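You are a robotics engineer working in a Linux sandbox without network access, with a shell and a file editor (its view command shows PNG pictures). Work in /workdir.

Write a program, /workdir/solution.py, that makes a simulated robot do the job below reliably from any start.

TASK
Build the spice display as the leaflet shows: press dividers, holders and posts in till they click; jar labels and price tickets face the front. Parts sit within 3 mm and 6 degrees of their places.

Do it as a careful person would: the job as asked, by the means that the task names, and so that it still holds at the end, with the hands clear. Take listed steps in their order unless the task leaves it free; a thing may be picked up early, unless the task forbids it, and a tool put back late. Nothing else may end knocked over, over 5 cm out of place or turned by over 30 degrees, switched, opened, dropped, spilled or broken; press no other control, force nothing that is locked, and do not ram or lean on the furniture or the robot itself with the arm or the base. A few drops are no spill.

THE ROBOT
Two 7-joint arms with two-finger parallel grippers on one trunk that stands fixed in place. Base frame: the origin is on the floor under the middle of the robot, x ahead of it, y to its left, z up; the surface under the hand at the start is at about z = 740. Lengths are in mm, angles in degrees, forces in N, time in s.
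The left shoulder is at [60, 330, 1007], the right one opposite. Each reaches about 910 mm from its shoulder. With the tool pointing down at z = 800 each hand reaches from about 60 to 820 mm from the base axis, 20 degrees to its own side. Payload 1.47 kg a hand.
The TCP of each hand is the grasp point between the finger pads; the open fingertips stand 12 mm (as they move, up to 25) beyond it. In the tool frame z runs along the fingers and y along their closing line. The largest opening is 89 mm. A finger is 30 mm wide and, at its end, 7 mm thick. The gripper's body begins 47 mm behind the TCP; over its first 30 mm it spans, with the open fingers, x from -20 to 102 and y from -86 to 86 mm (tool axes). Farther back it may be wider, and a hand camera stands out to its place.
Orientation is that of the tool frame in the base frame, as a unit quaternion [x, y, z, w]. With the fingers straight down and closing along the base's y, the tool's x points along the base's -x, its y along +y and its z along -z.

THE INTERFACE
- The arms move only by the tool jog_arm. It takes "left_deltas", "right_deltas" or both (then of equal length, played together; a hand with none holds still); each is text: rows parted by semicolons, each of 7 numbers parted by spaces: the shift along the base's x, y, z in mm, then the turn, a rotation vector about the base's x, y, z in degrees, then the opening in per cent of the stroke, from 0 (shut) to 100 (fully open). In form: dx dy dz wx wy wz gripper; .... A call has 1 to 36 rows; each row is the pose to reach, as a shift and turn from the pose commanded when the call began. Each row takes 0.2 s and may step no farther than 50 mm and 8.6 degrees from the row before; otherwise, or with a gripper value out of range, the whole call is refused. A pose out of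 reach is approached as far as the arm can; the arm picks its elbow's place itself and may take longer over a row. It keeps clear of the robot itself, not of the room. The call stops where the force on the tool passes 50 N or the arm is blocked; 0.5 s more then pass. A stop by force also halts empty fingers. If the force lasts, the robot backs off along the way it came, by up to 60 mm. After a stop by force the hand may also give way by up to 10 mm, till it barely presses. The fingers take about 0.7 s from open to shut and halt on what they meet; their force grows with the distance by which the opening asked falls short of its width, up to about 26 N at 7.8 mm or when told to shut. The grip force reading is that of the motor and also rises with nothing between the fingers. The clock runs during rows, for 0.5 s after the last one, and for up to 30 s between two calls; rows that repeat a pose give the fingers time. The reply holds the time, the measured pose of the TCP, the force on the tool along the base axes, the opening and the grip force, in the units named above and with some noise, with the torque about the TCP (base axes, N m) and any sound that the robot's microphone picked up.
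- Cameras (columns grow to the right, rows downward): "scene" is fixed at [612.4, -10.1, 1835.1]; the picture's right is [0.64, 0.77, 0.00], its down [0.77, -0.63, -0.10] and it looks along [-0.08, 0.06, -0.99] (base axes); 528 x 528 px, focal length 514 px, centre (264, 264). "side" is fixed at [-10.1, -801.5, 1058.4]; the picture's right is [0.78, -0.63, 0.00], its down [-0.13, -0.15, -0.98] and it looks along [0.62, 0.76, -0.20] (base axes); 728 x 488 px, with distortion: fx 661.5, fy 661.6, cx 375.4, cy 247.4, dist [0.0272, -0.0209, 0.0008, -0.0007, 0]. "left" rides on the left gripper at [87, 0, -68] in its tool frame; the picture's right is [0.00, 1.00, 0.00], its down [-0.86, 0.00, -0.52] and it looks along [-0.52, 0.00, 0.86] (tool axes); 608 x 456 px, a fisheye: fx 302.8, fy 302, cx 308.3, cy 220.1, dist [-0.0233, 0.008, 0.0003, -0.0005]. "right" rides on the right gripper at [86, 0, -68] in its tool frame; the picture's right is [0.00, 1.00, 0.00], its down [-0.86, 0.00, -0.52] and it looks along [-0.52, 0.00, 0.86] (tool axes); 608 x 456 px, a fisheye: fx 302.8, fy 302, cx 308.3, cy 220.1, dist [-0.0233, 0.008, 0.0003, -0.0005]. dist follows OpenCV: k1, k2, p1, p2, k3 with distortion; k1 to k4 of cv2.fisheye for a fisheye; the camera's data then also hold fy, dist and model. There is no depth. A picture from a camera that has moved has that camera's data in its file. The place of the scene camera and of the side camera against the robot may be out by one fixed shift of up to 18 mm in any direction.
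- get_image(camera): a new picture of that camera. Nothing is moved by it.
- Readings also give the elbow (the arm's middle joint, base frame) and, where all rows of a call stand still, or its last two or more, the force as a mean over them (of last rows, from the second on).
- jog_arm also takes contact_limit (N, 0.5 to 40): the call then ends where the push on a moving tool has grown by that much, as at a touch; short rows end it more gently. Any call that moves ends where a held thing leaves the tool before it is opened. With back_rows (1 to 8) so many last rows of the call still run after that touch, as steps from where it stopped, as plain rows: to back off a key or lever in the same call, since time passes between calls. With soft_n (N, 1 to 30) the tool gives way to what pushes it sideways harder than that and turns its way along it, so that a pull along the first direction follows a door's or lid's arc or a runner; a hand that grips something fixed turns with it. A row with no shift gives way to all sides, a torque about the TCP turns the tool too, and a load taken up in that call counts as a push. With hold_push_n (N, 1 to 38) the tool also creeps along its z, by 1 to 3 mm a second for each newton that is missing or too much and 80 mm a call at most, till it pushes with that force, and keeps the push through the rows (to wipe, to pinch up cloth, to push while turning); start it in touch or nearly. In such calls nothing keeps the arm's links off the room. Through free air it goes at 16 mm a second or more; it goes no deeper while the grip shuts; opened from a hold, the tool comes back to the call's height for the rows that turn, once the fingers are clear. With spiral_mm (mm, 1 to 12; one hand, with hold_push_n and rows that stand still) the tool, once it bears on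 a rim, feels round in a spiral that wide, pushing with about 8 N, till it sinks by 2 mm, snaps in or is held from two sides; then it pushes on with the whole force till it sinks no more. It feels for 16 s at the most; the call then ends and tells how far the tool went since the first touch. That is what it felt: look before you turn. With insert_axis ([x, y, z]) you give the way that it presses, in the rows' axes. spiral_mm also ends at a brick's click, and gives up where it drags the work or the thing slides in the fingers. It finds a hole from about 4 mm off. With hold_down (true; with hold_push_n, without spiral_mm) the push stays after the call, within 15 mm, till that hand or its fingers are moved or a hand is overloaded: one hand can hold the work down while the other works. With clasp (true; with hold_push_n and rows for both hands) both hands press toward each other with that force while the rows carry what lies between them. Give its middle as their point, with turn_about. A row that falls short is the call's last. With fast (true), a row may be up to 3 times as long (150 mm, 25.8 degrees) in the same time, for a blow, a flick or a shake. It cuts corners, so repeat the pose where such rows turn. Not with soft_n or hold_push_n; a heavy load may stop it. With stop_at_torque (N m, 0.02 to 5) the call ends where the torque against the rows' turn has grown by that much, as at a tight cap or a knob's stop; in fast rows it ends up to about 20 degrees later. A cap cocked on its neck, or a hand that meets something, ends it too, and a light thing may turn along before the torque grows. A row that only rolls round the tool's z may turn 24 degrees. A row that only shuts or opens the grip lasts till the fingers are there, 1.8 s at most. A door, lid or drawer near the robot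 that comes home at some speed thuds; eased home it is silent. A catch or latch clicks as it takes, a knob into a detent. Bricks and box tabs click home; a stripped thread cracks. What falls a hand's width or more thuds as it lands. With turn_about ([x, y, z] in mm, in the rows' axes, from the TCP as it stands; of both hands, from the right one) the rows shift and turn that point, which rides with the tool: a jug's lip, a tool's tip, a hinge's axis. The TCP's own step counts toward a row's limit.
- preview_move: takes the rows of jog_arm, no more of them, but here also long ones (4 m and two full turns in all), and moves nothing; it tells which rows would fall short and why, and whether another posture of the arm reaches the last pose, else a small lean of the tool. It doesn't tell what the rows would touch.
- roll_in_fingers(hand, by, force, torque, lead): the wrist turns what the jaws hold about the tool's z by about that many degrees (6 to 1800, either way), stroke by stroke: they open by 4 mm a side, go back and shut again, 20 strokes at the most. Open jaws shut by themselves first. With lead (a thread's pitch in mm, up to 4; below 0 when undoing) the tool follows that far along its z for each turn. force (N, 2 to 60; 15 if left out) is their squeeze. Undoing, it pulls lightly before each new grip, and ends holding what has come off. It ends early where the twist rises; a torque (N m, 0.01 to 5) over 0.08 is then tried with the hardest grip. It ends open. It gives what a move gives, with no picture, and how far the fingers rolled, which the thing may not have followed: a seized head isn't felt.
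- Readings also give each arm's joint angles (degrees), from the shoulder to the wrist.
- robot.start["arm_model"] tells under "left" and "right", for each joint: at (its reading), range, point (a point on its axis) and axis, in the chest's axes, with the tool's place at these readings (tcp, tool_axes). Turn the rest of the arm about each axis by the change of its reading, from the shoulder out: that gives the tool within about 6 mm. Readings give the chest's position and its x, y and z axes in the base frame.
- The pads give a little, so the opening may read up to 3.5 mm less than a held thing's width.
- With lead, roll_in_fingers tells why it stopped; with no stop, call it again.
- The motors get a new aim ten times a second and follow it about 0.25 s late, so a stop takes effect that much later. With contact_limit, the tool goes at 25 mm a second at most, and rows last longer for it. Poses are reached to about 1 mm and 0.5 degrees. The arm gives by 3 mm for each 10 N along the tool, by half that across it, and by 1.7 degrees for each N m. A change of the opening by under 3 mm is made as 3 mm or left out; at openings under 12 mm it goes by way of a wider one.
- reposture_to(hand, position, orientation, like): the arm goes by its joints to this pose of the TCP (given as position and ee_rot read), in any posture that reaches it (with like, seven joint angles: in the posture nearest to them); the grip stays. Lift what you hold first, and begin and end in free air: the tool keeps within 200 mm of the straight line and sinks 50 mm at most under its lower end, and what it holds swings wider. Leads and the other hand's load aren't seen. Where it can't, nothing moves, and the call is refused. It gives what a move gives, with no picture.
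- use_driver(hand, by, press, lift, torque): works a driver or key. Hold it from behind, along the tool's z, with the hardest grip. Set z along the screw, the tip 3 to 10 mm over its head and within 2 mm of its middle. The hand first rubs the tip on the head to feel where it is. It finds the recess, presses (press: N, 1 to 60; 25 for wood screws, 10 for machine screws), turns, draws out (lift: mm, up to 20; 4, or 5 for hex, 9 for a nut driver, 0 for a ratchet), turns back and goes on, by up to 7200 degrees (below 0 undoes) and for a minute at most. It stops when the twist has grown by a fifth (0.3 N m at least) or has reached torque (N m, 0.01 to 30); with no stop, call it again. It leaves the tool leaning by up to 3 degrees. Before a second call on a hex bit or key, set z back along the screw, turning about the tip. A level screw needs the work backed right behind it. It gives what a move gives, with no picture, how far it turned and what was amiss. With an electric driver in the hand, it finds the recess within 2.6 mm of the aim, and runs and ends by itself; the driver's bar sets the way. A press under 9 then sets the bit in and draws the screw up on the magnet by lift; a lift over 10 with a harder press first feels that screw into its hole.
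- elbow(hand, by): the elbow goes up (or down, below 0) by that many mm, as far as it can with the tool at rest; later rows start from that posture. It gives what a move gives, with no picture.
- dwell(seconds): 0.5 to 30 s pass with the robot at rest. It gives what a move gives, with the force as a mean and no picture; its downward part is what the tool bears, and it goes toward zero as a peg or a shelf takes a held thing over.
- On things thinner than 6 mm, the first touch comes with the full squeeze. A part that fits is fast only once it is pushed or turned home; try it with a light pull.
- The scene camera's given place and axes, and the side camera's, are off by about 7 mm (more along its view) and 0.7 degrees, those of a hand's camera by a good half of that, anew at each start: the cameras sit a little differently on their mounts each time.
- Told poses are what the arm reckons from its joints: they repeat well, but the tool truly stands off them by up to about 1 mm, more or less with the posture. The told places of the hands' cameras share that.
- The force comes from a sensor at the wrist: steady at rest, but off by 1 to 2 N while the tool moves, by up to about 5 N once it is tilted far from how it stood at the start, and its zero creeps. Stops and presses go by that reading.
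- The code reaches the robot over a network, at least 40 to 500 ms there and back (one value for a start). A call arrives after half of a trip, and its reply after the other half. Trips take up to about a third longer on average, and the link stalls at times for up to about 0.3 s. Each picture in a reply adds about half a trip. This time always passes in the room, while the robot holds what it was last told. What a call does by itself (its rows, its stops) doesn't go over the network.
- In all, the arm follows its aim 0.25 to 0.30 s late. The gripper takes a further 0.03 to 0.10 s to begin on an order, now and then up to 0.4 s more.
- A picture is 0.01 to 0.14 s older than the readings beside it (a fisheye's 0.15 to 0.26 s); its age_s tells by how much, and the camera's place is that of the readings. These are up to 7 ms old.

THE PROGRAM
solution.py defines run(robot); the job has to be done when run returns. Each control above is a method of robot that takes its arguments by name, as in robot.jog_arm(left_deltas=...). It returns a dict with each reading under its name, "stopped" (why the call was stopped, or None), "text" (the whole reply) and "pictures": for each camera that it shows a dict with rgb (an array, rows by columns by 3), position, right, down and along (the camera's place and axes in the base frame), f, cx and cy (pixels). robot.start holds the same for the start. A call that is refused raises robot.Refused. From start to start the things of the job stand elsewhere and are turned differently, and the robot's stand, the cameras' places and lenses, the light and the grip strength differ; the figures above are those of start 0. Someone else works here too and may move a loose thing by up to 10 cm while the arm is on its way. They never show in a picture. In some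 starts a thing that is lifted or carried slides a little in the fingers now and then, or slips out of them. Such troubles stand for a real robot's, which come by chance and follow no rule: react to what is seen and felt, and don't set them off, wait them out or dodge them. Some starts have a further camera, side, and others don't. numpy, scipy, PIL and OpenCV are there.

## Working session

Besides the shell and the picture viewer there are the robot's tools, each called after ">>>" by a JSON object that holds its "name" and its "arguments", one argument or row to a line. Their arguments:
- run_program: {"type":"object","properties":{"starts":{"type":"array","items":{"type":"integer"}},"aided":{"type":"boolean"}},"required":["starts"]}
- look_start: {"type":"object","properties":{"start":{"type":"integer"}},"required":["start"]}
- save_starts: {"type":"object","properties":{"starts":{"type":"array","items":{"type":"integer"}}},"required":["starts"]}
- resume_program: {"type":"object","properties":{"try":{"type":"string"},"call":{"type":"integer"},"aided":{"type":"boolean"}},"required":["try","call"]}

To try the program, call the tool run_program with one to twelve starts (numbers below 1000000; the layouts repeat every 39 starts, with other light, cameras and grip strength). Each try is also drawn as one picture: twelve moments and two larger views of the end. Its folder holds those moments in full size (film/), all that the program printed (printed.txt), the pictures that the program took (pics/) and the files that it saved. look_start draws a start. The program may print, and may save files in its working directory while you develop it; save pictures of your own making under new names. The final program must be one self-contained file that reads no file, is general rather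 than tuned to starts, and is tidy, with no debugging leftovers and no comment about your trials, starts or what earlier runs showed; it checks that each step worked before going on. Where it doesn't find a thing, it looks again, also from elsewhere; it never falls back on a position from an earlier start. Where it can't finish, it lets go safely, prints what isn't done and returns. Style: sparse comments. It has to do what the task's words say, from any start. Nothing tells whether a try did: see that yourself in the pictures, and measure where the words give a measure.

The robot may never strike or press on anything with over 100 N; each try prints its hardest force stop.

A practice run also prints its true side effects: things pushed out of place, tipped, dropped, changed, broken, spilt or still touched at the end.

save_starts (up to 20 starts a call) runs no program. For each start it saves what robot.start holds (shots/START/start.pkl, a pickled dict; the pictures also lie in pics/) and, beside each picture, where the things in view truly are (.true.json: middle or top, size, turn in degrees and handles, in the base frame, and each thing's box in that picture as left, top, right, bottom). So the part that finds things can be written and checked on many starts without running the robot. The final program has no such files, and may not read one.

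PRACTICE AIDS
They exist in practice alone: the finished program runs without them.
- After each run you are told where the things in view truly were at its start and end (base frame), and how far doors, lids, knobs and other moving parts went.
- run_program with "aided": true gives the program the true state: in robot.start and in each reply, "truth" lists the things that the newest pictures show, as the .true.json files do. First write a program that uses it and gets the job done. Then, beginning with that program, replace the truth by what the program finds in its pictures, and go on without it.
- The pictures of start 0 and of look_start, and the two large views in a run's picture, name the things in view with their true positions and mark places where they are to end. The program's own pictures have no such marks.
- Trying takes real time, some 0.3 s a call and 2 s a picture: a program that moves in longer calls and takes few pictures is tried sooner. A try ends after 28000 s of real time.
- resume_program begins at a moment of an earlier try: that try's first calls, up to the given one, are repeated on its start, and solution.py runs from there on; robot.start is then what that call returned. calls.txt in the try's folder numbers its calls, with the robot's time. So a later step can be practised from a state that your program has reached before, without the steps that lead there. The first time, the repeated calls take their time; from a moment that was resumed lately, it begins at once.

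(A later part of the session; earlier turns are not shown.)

```bash
cd /workdir && wc -l src/*.py && ls dev && ls
```

```text
   282 src/a_shapes.py
   154 src/b_vision.py
   244 src/b_vision2.py
   266 src/b_vision3.py
   395 src/c_arms.py
   184 src/d_plan.py
   229 src/e_look.py
   457 src/f_job.py
  2211 total
__pycache__
ba1.py
ba2.py
build.py
cam.py
corr0.npy
corr0L.npy
d1.py
d2.py
e1.py
e2.py
e3.py
e4.py
e5.py
e6.py
ev.sh
fake.py
fix9.pkl
g1.py
h1.py
h2.py
h3.py
h4.py
h5.py
h6.py
h7.py
h8.py
h9.py
hooks.py
j1.pkl
j1.py
j2.py
j3.py
j4.py
j5.py
k1.py
k2.py
k3.py
kin.py
layouts.py
leaf.py
log.txt
lst.py
m1.py
m2.py
m3.py
mk9.py
mk9b.py
mont.py
mz.py
off.py
rb.py
rec.py
rec_013.pkl
res.py
s1.py
s2.py
s3.py
set9.pkl
show.py
sol.py
st.sh
state.py
t_job.py
t_kin.py
t_plan.py
top.py
tr.py
v.py
v000.pkl
x_cfg.py
x_drop.py
x_survey.py
dev
pics
runs
shots
solution.py
src
start0
view
```

```bash
cd /workdir && cat src/a_shapes.py
```

```text
"""Builds the spice display: dividers, posts, holders, tickets, back jars, front jars, sign.

Lengths are in mm. A pose is a 4x4 matrix. A part's frame has its origin in the middle of the face
it stands on, z up, and -x to the front of the finished display.
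"""
import contextlib
import functools
import itertools

import cv2
import numpy as np
from scipy import ndimage
from scipy.optimize import least_squares
from scipy.spatial import cKDTree
from scipy.spatial.transform import Rotation

X, Y, Z = np.eye(3)
RNG = np.random.default_rng(0)


class Trouble(Exception):
    """A step did not work; the part has to be looked for and tried again."""


# ---------------------------------------------------------------- geometry

def unit(v):
    v = np.asarray(v, float)
    return v / (np.linalg.norm(v, axis=-1, keepdims=True) + 1e-12)


def norm(v):
    return np.linalg.norm(v, axis=-1)


def turn(axis, degrees):
    return Rotation.from_rotvec(np.radians(degrees) * np.asarray(axis, float)).as_matrix()


def rotvec(R):
    return Rotation.from_matrix(R[:3, :3]).as_rotvec(degrees=True)


def pose(p=(0, 0, 0), R=None):
    T = np.eye(4)
    T[:3, 3] = p
    if R is not None:
        T[:3, :3] = R
    return T


def flat(x, y, z, yaw=0.0):
    return pose((x, y, z), turn(Z, yaw))


def inv(T):
    return pose(-T[:3, :3].T @ T[:3, 3], T[:3, :3].T)


def moved(T, points):
    return np.asarray(points, float) @ T[:3, :3].T + T[:3, 3]


def shifted(T, d):
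    return pose(T[:3, 3] + d, T[:3, :3])


def yaw_of(T):
    return np.degrees(np.arctan2(T[1, 0] - T[0, 1], T[0, 0] + T[1, 1]))


def angle(a, b):
    return np.degrees(np.arccos(np.clip(unit(a) @ unit(b), -1, 1)))


def wrap(degrees):
    return (degrees + 180) % 360 - 180


def heading(degrees):
    a = np.radians(degrees)
    return np.stack([np.cos(a), np.sin(a), np.zeros_like(a)], -1)


def tool_axes(yaw, pitch=0.0):
    """Fingers down, camera looking toward the heading yaw; pitch swings the fingers that way."""
    return turn(Z, yaw) @ turn(Y, 180 - pitch)


# ---------------------------------------------------------------- shapes

class Prism:
    """A convex outline drawn out along one axis, with samples of its edges and faces."""

    def __init__(self, outline, lo, hi, axis=2, seen=True):
        a = np.asarray(outline, float)
        order = np.roll([0, 1, 2], axis + 1)
        lift = lambda q, h: np.c_[q, np.broadcast_to(h, len(q))][:, order]
        side = np.roll(a, -1, 0) - a
        out = lift(unit(side[:, ::-1] * [1, -1]), 0)
        up = np.eye(3)[axis]
        self.seen = seen
        self.corners = np.r_[lift(a, lo), lift(a, hi)]
        self.normals = np.r_[out, [up, -up]]
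        self.offsets = (self.corners @ self.normals.T).max(0)
        self.lines = []
        n = len(a)
        for i in range(n):
            j = (i + 1) % n
            self.lines.append((self.corners[i], self.corners[j], out[i], -up))
            self.lines.append((self.corners[n + i], self.corners[n + j], out[i], up))
            self.lines.append((self.corners[i], self.corners[n + i], out[i], out[i - 1]))
        self.plan = a, lo, hi, lift, out, up
        self.frame = np.concatenate([np.linspace(p, q, int(norm(q - p) // 30) + 2) for p, q, _, _ in self.lines])

    def skin(self, step):
        """Points on the faces with their normals and areas."""
        a, lo, hi, lift, out, up = self.plan
        ticks = lambda p, q: p + (q - p) * (np.arange(m := max(1, round((q - p) / step))) + .5) / m
        run = np.r_[0, np.cumsum(norm(np.roll(a, -1, 0) - a))]
        s, h = [g.ravel() for g in np.meshgrid(ticks(0, max(run[-1], 6 * step)), ticks(lo, hi))]
        s = s * run[-1] / max(run[-1], 6 * step)
        ring = np.stack([np.interp(s, run, np.r_[a[:, k], a[0, k]]) for k in (0, 1)], 1)
        parts = [(lift(ring, h), out[np.searchsorted(run, s) - 1], run[-1] * (hi - lo))]
        grid = np.stack(np.meshgrid(*map(ticks, a.min(0), a.max(0))), -1).reshape(-1, 2)
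        grid = grid[(lift(grid, lo) @ out.T <= self.offsets[:-2]).all(1)]
        area = cv2.contourArea(a.astype(np.float32))
        parts += [(lift(grid, h), np.tile(n, (len(grid), 1)), area) for h, n in ((hi, up), (lo, -up))]
        return np.concatenate([np.c_[p, n, np.full(len(p), w / len(p))] for p, n, w in parts])


def box(x, y, z, seen=True):
    x, y, z = [(-v, v) if np.isscalar(v) else sorted(v) for v in (x, y, z)]
    return Prism([(x[0], y[0]), (x[1], y[0]), (x[1], y[1]), (x[0], y[1])], *z, seen=seen)


def rod(radius, lo, hi, x=0, y=0, seen=True):
    n = 32 if radius > 12 else 16
    return Prism(heading(np.arange(n) * 360 / n)[:, :2] * radius * 1.004 + (x, y), lo, hi, seen=seen)


class Shape:
    """A union of prisms, some of which may be clear, with lines marked on it."""

    def __init__(self, prisms, step=4.0, marks=(), clear=()):
        self.opaque, prisms = len(prisms), [*prisms, *clear]
        self.normals = np.concatenate([p.normals for p in prisms])
        self.offsets = np.concatenate([p.offsets for p in prisms])
        self.first = np.cumsum([0] + [len(p.offsets) for p in prisms[:-1]])
        self.corners = np.concatenate([p.corners for p in prisms])
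        self.prisms = prisms
        self.lo, self.hi = self.corners.min(0), self.corners.max(0)
        self.centre, self.radius = (self.lo + self.hi) / 2, norm(self.hi - self.lo) / 2
        edges, rims = [], []
        for lines, seen in [(p.lines, p.seen) for p in prisms] + [(marks, True)]:
            for a, b, n1, n2 in lines:
                length = norm(b - a)
                m = max(1, round(length / step))
                points = a + (b - a) * ((np.arange(m) + .5) / m)[:, None]
                rims.append(points)
                if seen:
                    edges.append(np.c_[points, np.tile(np.r_[(b - a) / length, n1, n2, length / m], (m, 1))])
        edges = np.concatenate(edges)
        self.edges = edges[self.distance(edges[:, :3]) > -.2]
        skin = np.concatenate([p.skin(step) for p in prisms])
        self.skin = skin[self.distance(skin[:, :3] + .3 * skin[:, 3:6]) > 0]
        points = np.concatenate([self.corners] + rims + [self.skin[:, :3]])
        self.points = points[np.unique(np.round(points / (.8 * step)), axis=0, return_index=True)[1]]

    def distance(self, points):
        """Negative inside; outside, never more than the true distance."""
        return np.maximum.reduceat(points @ self.normals.T - self.offsets, self.first, axis=1).min(1)

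    def crossed(self, eye, points, grow, short):
        """Whether the line from the eye to a little short of each point passes through each prism."""
        d = points - eye
        slope = d @ self.normals.T
        slope[abs(slope) < 1e-9] = 1e-9
        t = (self.offsets + grow - self.normals @ eye) / slope
        enter = np.maximum.reduceat(np.where(slope < 0, t, 0), self.first, axis=1)
        leave = np.minimum.reduceat(np.where(slope > 0, t, (1 - short / norm(d))[:, None]), self.first, axis=1)
        return np.maximum(enter, 0) < leave

    def hides_own(self, eye, points):
        return self.crossed(eye, points, -.15, 1)[:, :self.opaque].any(1)


def drawn(corners, normal):
    """A closed line on a face."""
    corners = np.array(corners, float)
    return [(a, b, normal, normal) for a, b in zip(corners, np.roll(corners, 1, 0))]


def divider_outline():
    arc = heading(np.linspace(0, 90, 5))[:, :2] * 10
    return np.r_[[(0, -50)], arc[::-1] * (1, -1) + (29.5, -40), arc + (29.5, 40), [(0, 50)]]


# The kit, and its places as the leaflet's plan shows them.
TABLE_TO_MAT, TABLE_TO_BASE = 12, 18
PAINTED_FROM = {'jar': 67, 'ticket': 22}
FLOORS, PRESSED = ('base', 'parts mat', 'jar mat'), ('divider', 'post', 'holder')
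PAINTS = {'base': 'white', 'parts mat': 'blue', 'jar mat': 'blue', 'leaflet': 'pale', 'divider': 'dark', 'post': 'any',
          'holder': 'pale', 'sign': 'green'}
COLOURS, LANES, LABEL = ('red', 'yellow', 'green'), (58, 0, -58), 75.3
DIVIDER_PLACES = [(-8, y, 0) for y in (87, 29, -29, -87)]
POST_PLACES = [(68, y, 0) for y in (80, -80)]
HOLDER_X, JAR_ROWS, SIGN_PLACE, TICKET_Z = -70, (21, -31), (68, 0, 115), 3.8
HOLES = np.array([(HOLDER_X, y + d, 3.7) for y in LANES for d in (-16, 16)]
                 + [(x + d, y, 3.7) for x, y, _ in DIVIDER_PLACES for d in (-34, 34)]
                 + [(x, y, 4.7) for x, y, _ in POST_PLACES])
MAT_DIVIDERS = [(-80, y, 0) for y in (78, 26, -26, -78)]
MAT_POSTS = [(118.5, y, 10) for y in (60, -60)]
MAT_HOLDERS = [(15, y, 0) for y in (82, 0, -82)]
MAT_TICKETS = [(-100, y, 0) for y in (80, 0, -80)]

SHAPES = {
    'base': Shape([box(85, 110, (-9.7, 0)), box(85, 110, (-18, -9.7), seen=False), box((47.5, 52.8), 99.7, (0, 21.5))], 6,
                  [line for x, y, r in HOLES for line in drawn(heading(np.arange(12) * 30) * r * 1.05 + (x, y, 0), Z)]),
    'parts mat': Shape([box(145, 120, (-12, 0))] + [rod(10.5, 0, 34, x, y) for x, y, _ in MAT_POSTS], 8),
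    'jar mat': Shape([box(145, 120, (-12, 0))] + [box((x - 1, x + 1), 110, (0, 10)) for x in (-103, -97)], 8),
    'leaflet': Shape([Prism([(0, 0), (257, 148.5), (0, 185)], -210, 210, axis=1)], 12),
    'divider': Shape([Prism(divider_outline(), -2.35, 2.35, axis=1), box(50, 4.6, (0, .5))]
                     + [rod(3, -7.6, 0, x, 0) for x in (-34, 34)]),
    'post': Shape([rod(6.5, 0, 115.2), rod(3.9, 115.2, 132.4), rod(4, -9.6, 0)]),
    'holder': Shape([box(5.7, 23.2, (0, 3.6)), box(5.7, (23.2, 25.8), (0, 19.8)), box(5.7, (-25.8, -23.2), (0, 19.8))]
                    + [rod(2.85, -7.4, 0, 0, y) for y in (-16, 16)], 3,
                    clear=[box((s * 1.5, s * 4.9), 23.2, (3.6, 19.5)) for s in (-1, 1)]),
    'ticket': Shape([box(1, 21.9, (0, 35.6))], 3, drawn([(-1, 19.4, 2.6), (-1, 19.4, 21.5), (-1, -19.4, 21.5), (-1, -19.4, 2.6)], -X)),
    'jar': Shape([rod(21, 0, 1.4, seen=False), rod(22.7, 1.4, 67.1), rod(22.5, 67.1, 83.7)], 5),
    'sign': Shape([box(5.8, 74, (.7, 54.6)), rod(8.75, 0, 54.7, 0, 80), rod(8.75, 0, 54.7, 0, -80)], 5),
}


class Thing:
    """A part or fixture, and where it is believed to be (None while that is unknown)."""

    def __init__(self, kind, where=None, colour=None, shape=None):
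        self.kind, self.pose, self.colour = kind, where, colour
        self.shape = shape or SHAPES[kind]
        self.paint, self.placed = colour or PAINTS.get(kind), False
        self.last = self.origin = self.goal = None
        self.hints, self.views = [], []

    def __str__(self):
        return f'{self.colour} {self.kind}' if self.colour else self.kind

    @property
    def centre(self):
        return moved(self.pose, self.shape.centre)

    def lose(self):
        """Keeps of the pose only hints where to look: where it came from, where it was to go, and where it last was."""
        self.hints = [T for T in (self.origin, self.goal, self.pose) if T is not None]
        self.last, self.pose, self.placed = self.centre, None, False

    def distance(self, points, within=40.0):
        """The least distance of the points from the thing, if it is under within."""
        q = moved(inv(self.pose), points)
        q = q[((q > self.shape.lo - within) & (q < self.shape.hi + within)).all(1)]
        return min(self.shape.distance(q).min(), within) if len(q) else within


def fingertip(gap):
    """How far the fingertips stand beyond the TCP at this opening."""
    return np.interp(gap, [0, 13, 30, 49, 70, 89], [25, 25, 24, 22, 18, 12])


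@functools.cache
def gripper(gap, camera=True):
    """The hand in the tool frame, at a whole number of mm of opening."""
    tip, h = fingertip(gap), gap / 2
    knee = np.interp(gap, [0, 49, 89], [-34, -44, -60])
    prisms = [box(28, 52, (-90, -46)), box(37, 52, (-160, -90)), box((-60, -33), 22, (-122, -82))]
    if camera:
        prisms += [box((76, 113), 14, (-101, -65)), Prism([(-127, 37), (-115, 37), (-88, 85), (-98, 88)], -5, 5, axis=1)]
    for s in (-1, 1):
        finger = [(h, tip), (h + 7, tip), (h + 13, tip - 9), (h + 13, tip - 42), (h, tip - 42)]
        link = [(h + 2, tip - 42), (h + 2, -46), (h + 44, knee - 22), (h + 52, knee - 8), (h + 48, knee), (h + 14, tip - 42)]
        for outline, half in ((finger, 16), (link, 15)):
            prisms.append(Prism(cv2.convexHull(np.float32(outline) * np.float32((s, 1)))[:, 0], -half, half, axis=0))
    return Shape(prisms, 5)
```

```bash
cd /workdir && cat src/f_job.py
```

```text
# ---------------------------------------------------------------- handling

# The axes that may point up when a part is put aside.
STABLE = {'divider': (Y, -Y), 'post': (X,), 'holder': (X, -X), 'ticket': (X, -X), 'jar': (Z, X), 'sign': (Z, X, -X)}


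def offset(part, goal):
    """How far the part's lower end is from where the goal has it, and by how many degrees it is turned."""
    foot = [(0, 0, part.shape.lo[2])] if part.kind in ROUND else part.shape.corners[part.shape.corners[:, 2] <= 0]
    degrees = angle(part.pose[:3, 2], goal[:3, 2]) if part.kind == 'post' else norm(rotvec(part.pose @ inv(goal)))
    return norm(moved(part.pose, foot) - moved(goal, foot)).max(), degrees


def upright(part):
    return part.pose[2, 2] > .9


def entered(part):
    """Whether a part that is to be pressed in has its pegs in the holes already."""
    if part.kind not in PRESSED or part.goal is None:
        return False
    off = (part.pose - part.goal)[:3, 3]
    return upright(part) and norm(off[:2]) < 2.5 and off[2] < 4.5


class Hands(Scene):
    """Takes parts up, passes them from hand to hand and puts them aside."""

    nudges = 0

    def holder_of(self, part):
        return next((arm for arm in self.arms if arm.held is part), None)

    def plan_for(self, part, goals, without=()):
        holding = None
        if arm := self.holder_of(part):
            holding = Stance(arm, Grasp(part.kind, inv(arm.grip), arm.width), part.pose, False)
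            holding.cost = holding.extra = 0.0
            holding.grasp.possible = True
        return plan(self.arms, part, goals, [t for t in self.known(part) if t not in without], holding)

    def fetch(self, part, goals, make_way=True):
        """Brings the part into a hand that can set it down at one of the goals; returns that hand's stance there."""
        for attempt in range(8):
            if part.pose is None:
                self.hunt(part)
            if not self.holder_of(part):
                self.study(part)
            way = self.plan_for(part, goals)
            if way is None and not make_way:
                break
            if way is None:
                self.make_way(part, goals)
                continue
            note('plan', part, part.pose, way.cost, way.pick.arm.side, pt(way.pick.tcp), way.pick.gap, way.place.arm.side, pt(way.place.tcp), way.place.gap)  #dev
            if self.holder_of(part) or self.pick(part, way.pick, attempt > 0):
                if way.meet is not None:
                    self.hand_over(part, way)
                return way.place
        raise Trouble(f'the {part} could not be taken up')

    def pick(self, part, stance, lenient):
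        """Takes the part up, unless a last look shows that it has moved."""
        arm, grasp = stance.arm, stance.grasp
        arm.set_gap(stance.gap)
        arm.travel(stance.hover())
        view = arm.look()
        if not self.confirm(part, view, lenient):
            return False
        self.review([view], part)
        options = [Stance(arm, grasp, part.pose @ flat(0, 0, 0, yaw), False) for yaw in TURNS.get(part.kind, (0,))]
        now = min(options, key=lambda s: norm(rotvec(s.tcp @ inv(stance.tcp))))
        if (norm((now.tcp - stance.tcp)[:3, 3]) > 6 or norm(rotvec(now.tcp @ inv(stance.tcp))) > 16
                or now.judge(self.known(part)) == np.inf):
            return False
        if now.gap != stance.gap:
            arm.set_gap(now.gap)
        arm.line(now.hover())
        part.origin = part.pose
        self.grasp(arm, part, now.tcp, grasp)
        if not entered(part) and arm.feel(now.way * (36 if part.kind == 'post' else 14), 25, 5):
            self.let_go(arm, now.gap, now.way)
            part.lose()
            raise Trouble(f'the {part} would not come up')
        return True

    def grasp(self, arm, part, tcp, grasp):
        start, gap = arm.aim, arm.opening * STROKE / 100
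        touched = arm.feel((tcp - start)[:3, 3], 7, 5) and norm((tcp - arm.pose)[:3, 3]) > 3
        if not touched:
            if part.kind == 'ticket' and grasp.width > 30:
                arm.feel(-7 * Z, 2.5, 1)
            arm.set_gap(0, 3)
        if touched or not max(grasp.width - 4.5, .6) < arm.gap < grasp.width + 2.5:
            missed = f'the fingers did not close on the {part} ({arm.gap:.1f} mm)'
            arm.set_gap(gap, 2)
            arm.line(start)
            if not self.holder_of(part):
                part.lose()
            raise Trouble(missed)
        off = inv(arm.pose) @ tcp
        arm.held, arm.width, arm.sag = part, grasp.width, np.zeros(3)
        arm.grip = pose(off[:3, 3] * (1, 0, 1), turn(Y, rotvec(off)[1])) @ inv(grasp.tcp)
        part.placed, part.views = False, []

    def let_go(self, arm, gap, way):
        """Opens and draws back till the fingertips are clear of the part."""
        part, arm.held = arm.held, None
        arm.set_gap(gap, 3)
        reach = (moved(part.pose, part.shape.corners) @ way).max() - (moved(arm.pose, gripper(round(gap)).corners) @ way).min()
        arm.line(shifted(arm.aim, way * min(reach + 25, 75)), 12)

    def hand_over(self, part, way):
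        giver, taker, grasp = way.pick.arm, way.place.arm, way.place.grasp
        if not taker.parked():
            taker.park()
        giver.travel(way.meet @ inv(giver.grip))
        taker.set_gap(grasp.width + 16)
        taker.travel(backed(part.pose @ grasp.tcp, 55))
        self.measure(giver, [taker.look(), giver.look()])
        taker.line(backed(part.pose @ grasp.tcp, 45))
        self.grasp(taker, part, part.pose @ grasp.tcp, grasp)
        self.let_go(giver, giver.width + 16, -giver.pose[:3, 2])
        giver.park()

    def measure(self, arm, views):
        """Finds how the part sits in the fingers, whose own view comes last; tells whether all of that was seen."""
        part, others, own = arm.held, self.known(arm.held), views[-1]
        start, sight = shifted(part.pose, own.sag - arm.sag), unit(part.centre - own.eye)
        lay = lambda spread, shift: fit(part, views, others, spread, arm.pose[:3, :3], shifted(start, shift))
        best = lay((1, .4, 1, .2, .6, .2), 0)
        for doubt in (1, 3):
            slid = max((lay(doubt * np.array([2, .4, 2.5, .3, 3, .3]), shift) for shift in (0, 3 * sight, -3 * sight, -5 * Z, -10 * Z)),
                       key=lambda result: result[1])
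            T, met, length = best = slid if slid[1] > best[1] + .04 else best
            if met > .6 and length > 40:
                break
        if met < .5 or length < 40:
            return False
        margin = np.inf
        if part.kind == 'jar':
            U, margin = facing_label(part, T, views, others)
            note('label', yaw_of(inv(T) @ U), margin)  #dev
            T = U if margin > CLEAR else T
        part.pose, arm.grip, arm.sag = T, inv(arm.pose) @ T, own.sag
        return margin > CLEAR

    def spots(self, part):
        """Poses at rest on the mats, clear of all else: the handiest two for each way up and each heading."""
        others = [t for t in self.known(part) if t.kind not in FLOORS]
        shoulder = min((arm.shoulder for arm in self.arms), key=lambda point: norm(point - part.centre))
        for up, yaw in itertools.product(sorted(STABLE[part.kind], key=lambda up: -up @ (part.pose[2, :3] + 3 * Z)), (0, 90, -90, 180)):
            R, options = turn(Z, yaw) @ (self.base.pose[:3, :3] if up[2] else levelled(part.pose, up)), []
            for mat, x, y in itertools.product(self.mats.values(), range(-110, 111, 22), range(-88, 89, 22)):
                T = pose(moved(mat.pose, (x, y, 0)) - np.r_[(R @ part.shape.centre)[:2], (part.shape.corners @ R[2]).min()], R)
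                points = moved(T, part.shape.points[::4])
                if (abs(moved(inv(mat.pose), points)[:, :2]) < mat.shape.hi[:2] - 7).all() and mat.distance(points + 8 * Z, 8) > 7.5:
                    if (room := min(t.distance(points, 70) for t in others)) > 12:
                        options.append((norm((T[:3, 3] - shoulder)[:2]) / 100 - room / 15, T))
            poses = [T for _, T in sorted(options, key=lambda option: option[0])]
            yield from poses[:1] + [T for T in poses if norm((T - poses[0])[:3, 3]) > 70][:1]

    def put_aside(self, part, spot):
        note('aside', part, spot)  #dev
        stance = self.fetch(part, [spot], make_way=False)
        arm = stance.arm
        arm.travel(shifted(stance.where, 20 * Z) @ inv(arm.grip))
        if not arm.feel(-26 * Z, 3, 1.5):
            arm.feel(-6 * Z, 3, 1)
        self.let_go(arm, stance.gap, Z)
        part.pose = at_rest(part, part.pose, self.known(part), self.table)
        self.confirm(part, arm.look())

    def make_way(self, part, goals):
        """Moves what is in the way, or the part itself, so that the part can then be brought to a goal."""
        nearness = lambda t: min(apart(t, Thing(part.kind, T), 140) for T in (part.pose, *goals))
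        near = sorted((t for t in self.known(part) if t in self.parts and nearness(t) < 140), key=nearness)
        loose = [t for t in near if not t.placed and (t.kind in ('jar', 'sign') or not upright(t))]
        if self.clear(part, goals, loose):
            return
        for spot in self.spots(part):
            if self.plan_for(part, [spot]) and plan(self.arms, Thing(part.kind, spot), goals, self.known(part)):
                return self.put_aside(part, spot)
        if not self.clear(part, goals, loose + [t for t in near if t.placed and t.kind not in PRESSED]):
            if self.holder_of(part):
                raise Trouble(f'there is no way to bring the {part} to its place')
            self.nudge(part, goals)

    def clear(self, part, goals, movable):
        """Puts one of the movable things aside, if without them the part could get to a goal; tells whether it did."""
        if not movable or self.holder_of(part) or not self.plan_for(part, goals, movable):
            return False
        rest = [t for t in self.known(part) if t not in movable]
        for blocker in sorted(movable, key=lambda t: not self.plan_for(part, goals, [t]))[:3]:
            for spot in itertools.islice(self.spots(blocker), 8):
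                if self.plan_for(blocker, [spot]) and plan(self.arms, part, goals, rest + [Thing(blocker.kind, spot)]):
                    self.put_aside(blocker, spot)
                    return True
        return False

    def nudge(self, part, goals):
        """Slides a lying part out of a tight place with the shut fingertips, from on top or from behind."""
        others, corners = self.known(part), moved(part.pose, part.shape.corners)
        there = lambda shift: Thing(part.kind, shifted(part.pose, shift))
        floor = lambda point: floor_under(point, others, self.table)
        least = [min(apart(part, t), .5) for t in others]
        shifts = [shift for length in (22, 45, 70) for shift in length * heading(np.arange(0, 360, 45))
                  if not upright(part) and (part.centre + shift)[0] > self.base.centre[0] - 170
                  and all(apart(there(shift * f + 2 * Z), t) >= room for f in (.3, .6, 1) for t, room in zip(others, least))]
        useful = (shift for shift in shifts if plan(self.arms, there(shift), goals, others))
        self.nudges += 1
        for shift in itertools.chain(useful, RNG.permutation(shifts)):
            behind = part.centre - unit(shift) * (((part.centre - corners) @ unit(shift)).max() + 18)
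            pushes = [(np.r_[part.centre[:2], corners[:, 2].max()], shift), (np.r_[behind[:2], floor(behind)], shift + 7 * unit(shift))]
            pushes = pushes[1:] if part.kind == 'ticket' else pushes[::1 if self.nudges % 2 else -1]
            for (tip, way), arm, yaw in itertools.product(pushes, self.nearest_arms(part.centre), range(0, 360, 45)):
                T = pose(tip + fingertip(0) * Z, tool_axes(180 + yaw))
                hands = [moved(shifted(T, way * f + 3 * Z), gripper(0).points) for f in (0, .5, 1)]
                if floor(tip + way) == floor(tip) and arm.posture(T) is not None and min(self.room(h, others, 3) for h in hands) > 1.5:
                    note('drag', part, tip, way)  #dev
                    arm.set_gap(0)
                    arm.travel(shifted(T, (corners[:, 2].max() - tip[2] + 20) * Z))
                    arm.feel((T - arm.aim)[:3, 3] - 6 * Z, 2.5, 1.5)
                    if way is shift:
                        arm.jog([shifted(arm.aim, way * f) for f in np.clip(np.linspace(-.3, 1, 20), 0, 1)], hold_push_n=4)
                    else:
                        arm.feel(way, 10, 3)
                    arm.line(shifted(arm.aim, 50 * Z))
                    part.pose = shifted(part.pose, shift)
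                    return part.lose()
        part.lose()
        raise Trouble(f'there is no way to grip the {part}')

    def recover(self, trouble=None, keep=None):
        """Frees the hands of all but the part to keep, and takes the free ones out of the way."""
        for arm in sorted(self.arms, key=lambda arm: not (isinstance(trouble, Slipped) and trouble.arm is arm)):
            with contextlib.suppress(Trouble):
                if isinstance(trouble, Slipped) and trouble.arm is arm and (part := arm.held):
                    arm.held = None
                    part.lose()
                    arm.set_gap(arm.width + 16)
                    arm.feel(40 * Z, 15, 5)
                elif arm.held and arm.held is not keep:
                    self.put_down(arm)
        for arm in self.arms:
            with contextlib.suppress(Trouble):
                if not arm.held and not isinstance(trouble, Slipped):
                    arm.park()

    def put_down(self, arm):
        """Sets what the hand holds on a mat, or failing that on whatever is under it."""
        part = arm.held
        with contextlib.suppress(Trouble):
            for spot in itertools.islice((T for T in self.spots(part) if self.plan_for(part, [T])), 1):
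                self.put_aside(part, spot)
        if arm := self.holder_of(part):
            with contextlib.suppress(Slipped):
                any(arm.feel(-90 * Z, 4, 2.5) for _ in range(4))
            self.let_go(arm, arm.width + 12, Z)
        if part.pose is not None:
            part.lose()


# ---------------------------------------------------------------- the job

# How far above its seat a part first meets what takes it.
ENTRY = {'divider': 8, 'post': 10, 'holder': 8, 'ticket': 18, 'jar': 40, 'sign': 18}
WATCH_FROM = {'divider': 230, 'post': 240, 'holder': 190, 'ticket': 190, 'jar': 230, 'sign': 290}


class Step:
    def __init__(self, name, kind, colour, place):
        self.name, self.kind, self.colour, self.place = name, kind, colour, pose(place)
        self.part = None

    def done(self):
        return bool(self.part and self.part.placed)


class Job(Hands):
    def steps(self):
        """The leaflet's steps in their order."""
        lanes = list(zip(self.lanes, LANES))
        return ([Step(f'divider {i}', 'divider', None, p) for i, p in enumerate(DIVIDER_PLACES, 1)]
                + [Step(f'post {i}', 'post', None, p) for i, p in enumerate(POST_PLACES, 1)]
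                + [Step(f'holder {i}', 'holder', None, (HOLDER_X, y, 0)) for i, y in enumerate(LANES, 1)]
                + [Step(f'{colour} ticket', 'ticket', colour, (HOLDER_X, y, TICKET_Z)) for colour, y in lanes]
                + [Step(f'{row} {colour} jar', 'jar', colour, (x, y, 0))
                   for row, x in zip(('back', 'front'), JAR_ROWS) for colour, y in (lanes[1], lanes[0], lanes[2])]
                + [Step('sign', 'sign', None, SIGN_PLACE)])

    def install(self, step):
        note('STEP', step.name, DEV['t'], DEV['calls'], time.process_time(), time.time() - DEV['wall'])  #dev
        for arm in self.arms:
            arm.barred = []
        for left in range(8)[::-1]:
            try:
                step.part = step.part or self.choose(step)
                step.part.goal = self.base.pose @ step.place
                stance = self.fetch(step.part, [step.part.goal])
                place = inv(self.base.pose) @ stance.where
                self.seat(stance.arm, place, stance.gap)
                if not step.done():
                    self.inspect(stance.arm, step.part, place, .7 if left > 4 else 1)
            except Trouble as trouble:
                note('TROUBLE', trouble)  #dev
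                self.recover(trouble, step.part if left % 2 else None)
                if not left and not step.done():
                    raise
            if step.done():
                return

    def choose(self, step):
        """Of the parts that would do, the easiest."""
        spare = [t for t in self.parts if (t.kind, t.colour) == (step.kind, step.colour) and not t.placed]
        if len(spare) == 1:
            return spare[0]
        ways = [t.pose is not None and self.plan_for(t, [self.base.pose @ step.place]) for t in spare]
        return spare[int(np.argmin([way.cost if way else 99 for way in ways]))]

    def observe(self, arm, part, place, height, again=0):
        """Both hands' views of the part; the free hand looks along the line on which the fingers close, if it can."""
        goal = self.base.pose @ place
        azimuths = np.degrees(np.arctan2(*arm.pose[1::-1, 1])) + np.array([0, 180])
        if part.kind == 'jar':
            azimuths = yaw_of(goal) + np.array([125, -125])
        points = np.outer((-.95, -.8, .8, .95), part.shape.hi * (1, 1, 0)) + height * Z
        view = arm.other.watch(moved(goal, (0, 0, 30)), azimuths + (0, 40, -40)[again % 3], 38, WATCH_FROM[part.kind], 75,
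                               again > 0, part, points)
        return self.anchor([view for view in (view, arm.look()) if view])

    def over(self, place, height):
        return shifted(self.base.pose @ place, height * Z)

    def align(self, arm, place):
        """Brings the held part just over its place, as both hands' cameras see it."""
        part, misses = arm.held, 0
        for i in range(4):
            height = ENTRY[part.kind] + (6 if i else 11)
            goal = self.over(place, height) @ inv(arm.grip)
            near = norm((goal - arm.aim)[:2, 3]) < 12 and norm(rotvec(goal @ inv(arm.aim))) < 12
            (arm.line if near else arm.travel)(goal)
            views = self.observe(arm, part, place, 18 * (part.kind == 'jar'), misses)
            seen = len(views) > 1 and self.measure(arm, views)
            distance, degrees = offset(part, self.over(place, height))
            note('align', i, part.pose, distance, degrees, seen, [view.id for view in views])  #dev
            if degrees > 10:
                raise Trouble(f'the {part} has turned in the fingers')
            if seen and distance < 2.5 and degrees < 2.5:
                break
            misses += not seen
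        arm.line(self.over(place, ENTRY[part.kind] + 3) @ inv(arm.grip))

    def seat(self, arm, place, gap):
        """Lowers the held part into its place, presses it till it clicks if it is of that kind, and lets go."""
        part, pressed = arm.held, arm.held.kind in PRESSED
        height = lambda: part.pose[2, 3] - self.over(place, 0)[2, 3]
        for attempt in range(4):
            if attempt or not entered(part):
                self.align(arm, place)
            clicks = self.clicks
            if attempt and part.kind != 'jar':
                arm.jog([arm.aim] * 3, hold_push_n=30 if pressed else 8, spiral_mm=2 + attempt, insert_axis=[0, 0, -1])
            elif pressed:
                arm.feel(-(height() + 30) * Z, 30, 1.5)
            else:
                arm.feel(-(height() + .8) * Z, 4, 1.5)
            home = self.clicks > clicks if pressed else height() < 7
            note('seat', part, home, part.pose, self.over(place, 0))  #dev
            # A pressed part that resists a light pull is fast, even if no click was heard.
            if home or arm.feel((ENTRY[part.kind] + 10 - height()) * Z, 6, 2) and pressed and height() < 3:
                # As the hand gives way after a press it can draw the part up again.
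                for _ in range(3 * pressed):
                    arm.feel(-25 * Z, 24, 1.5)
                    if arm.force[2] > -2.5:
                        break
                part.pose, part.placed = self.over(place, 0), pressed
                return self.let_go(arm, gap, Z)
        raise Trouble(f'the {part} would not go in')

    def inspect(self, arm, part, place, leeway):
        """Checks by sight that a part that was set down is within that share of the allowed 3 mm and 6 degrees."""
        for again in range(3):
            views, others = self.observe(arm, part, place, .7 * part.shape.hi[2], again), self.known(part)
            seen = Sighting(Blotch(part, views, others), others, self.over(place, 0), (2, 2, .3, .4, .4, 2))
            if seen.worth > (.75 if part.kind == 'ticket' else .55):
                part.pose, part.views = seen.pose, views
                break
        else:
            part.lose()
            self.hunt(part)
        if part.kind == 'jar':
            T, margin = facing_label(part, part.pose, part.views, others)
            part.pose = T if margin > CLEAR else part.pose @ flat(0, 0, 0, label_end(part.pose, part.views, others))
        else:
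            leeway = 1.3
        distance, degrees = offset(part, self.over(place, 0))
        note('inspect', part, part.pose, distance, degrees, seen.worth, [view.id for view in views])  #dev
        if distance > 3 * leeway or degrees > 6 * leeway:
            raise Trouble(f'the {part} is off its place')
        part.placed = True

    def audit(self, steps):
        """Looks from all round whether the parts of these steps, which stand loose, are still in their places."""
        views = self.surround(self.base.centre, 270, 40)
        for step in steps:
            part, others = step.part, self.known(step.part)
            blotch = Blotch(part, views, others)
            seen = max((Sighting(blotch, others, part.pose, (s, s, .5, .5, .5, 2)) for s in (1.5, 6)), key=lambda s: s.worth)
            if seen.length < 100:
                continue
            part.pose, part.views = seen.pose, views
            if not self.read_print(part):
                part.pose = seen.pose
            distance, degrees = min(offset(part, self.over(step.place @ flat(0, 0, 0, yaw), 0)) for yaw in TURNS.get(part.kind, (0,)))
            note('checked', part, seen.worth, seen.length, distance, degrees, [view.id for view in views])  #dev
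            if seen.worth < .5 or distance > 3.5 or degrees > 9:
                note('audit', part)  #dev
                part.lose()

    def build(self, steps):
        """Takes the steps in their order, and again those whose parts turn out to have been disturbed."""
        pending = lambda: [step for step in steps if not step.done()]
        for _ in range(len(steps) + 12):
            step = pending()[0]
            self.install(step)
            if step.kind not in PRESSED and all(other.kind != step.kind for other in pending()):
                self.audit([step for step in steps if step.done() and step.kind not in PRESSED])
            if not pending():
                return
        raise Trouble('the parts do not stay in their places')


def run(robot):
    job, steps = Job(robot), []
    try:
        for twist in (0, 15, -15):
            try:
                job.survey(twist)
                break
            except Trouble as trouble:
                note('TROUBLE', trouble)  #dev
                job.recover()
                if twist < 0:
                    raise
        steps = job.steps()
        job.build(steps)
        print('The display is built.')
    except Trouble as trouble:
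        print(f'Stopped: {trouble}. Not done:', ', '.join(step.name for step in steps if not step.done()) or 'all steps')
    finally:
        DEV['until'] = 1e9  #dev
        job.recover()
        note('END', DEV['t'], DEV['calls'], time.process_time(), time.time() - DEV['wall'])  #dev
        job.overview()  #dev
```

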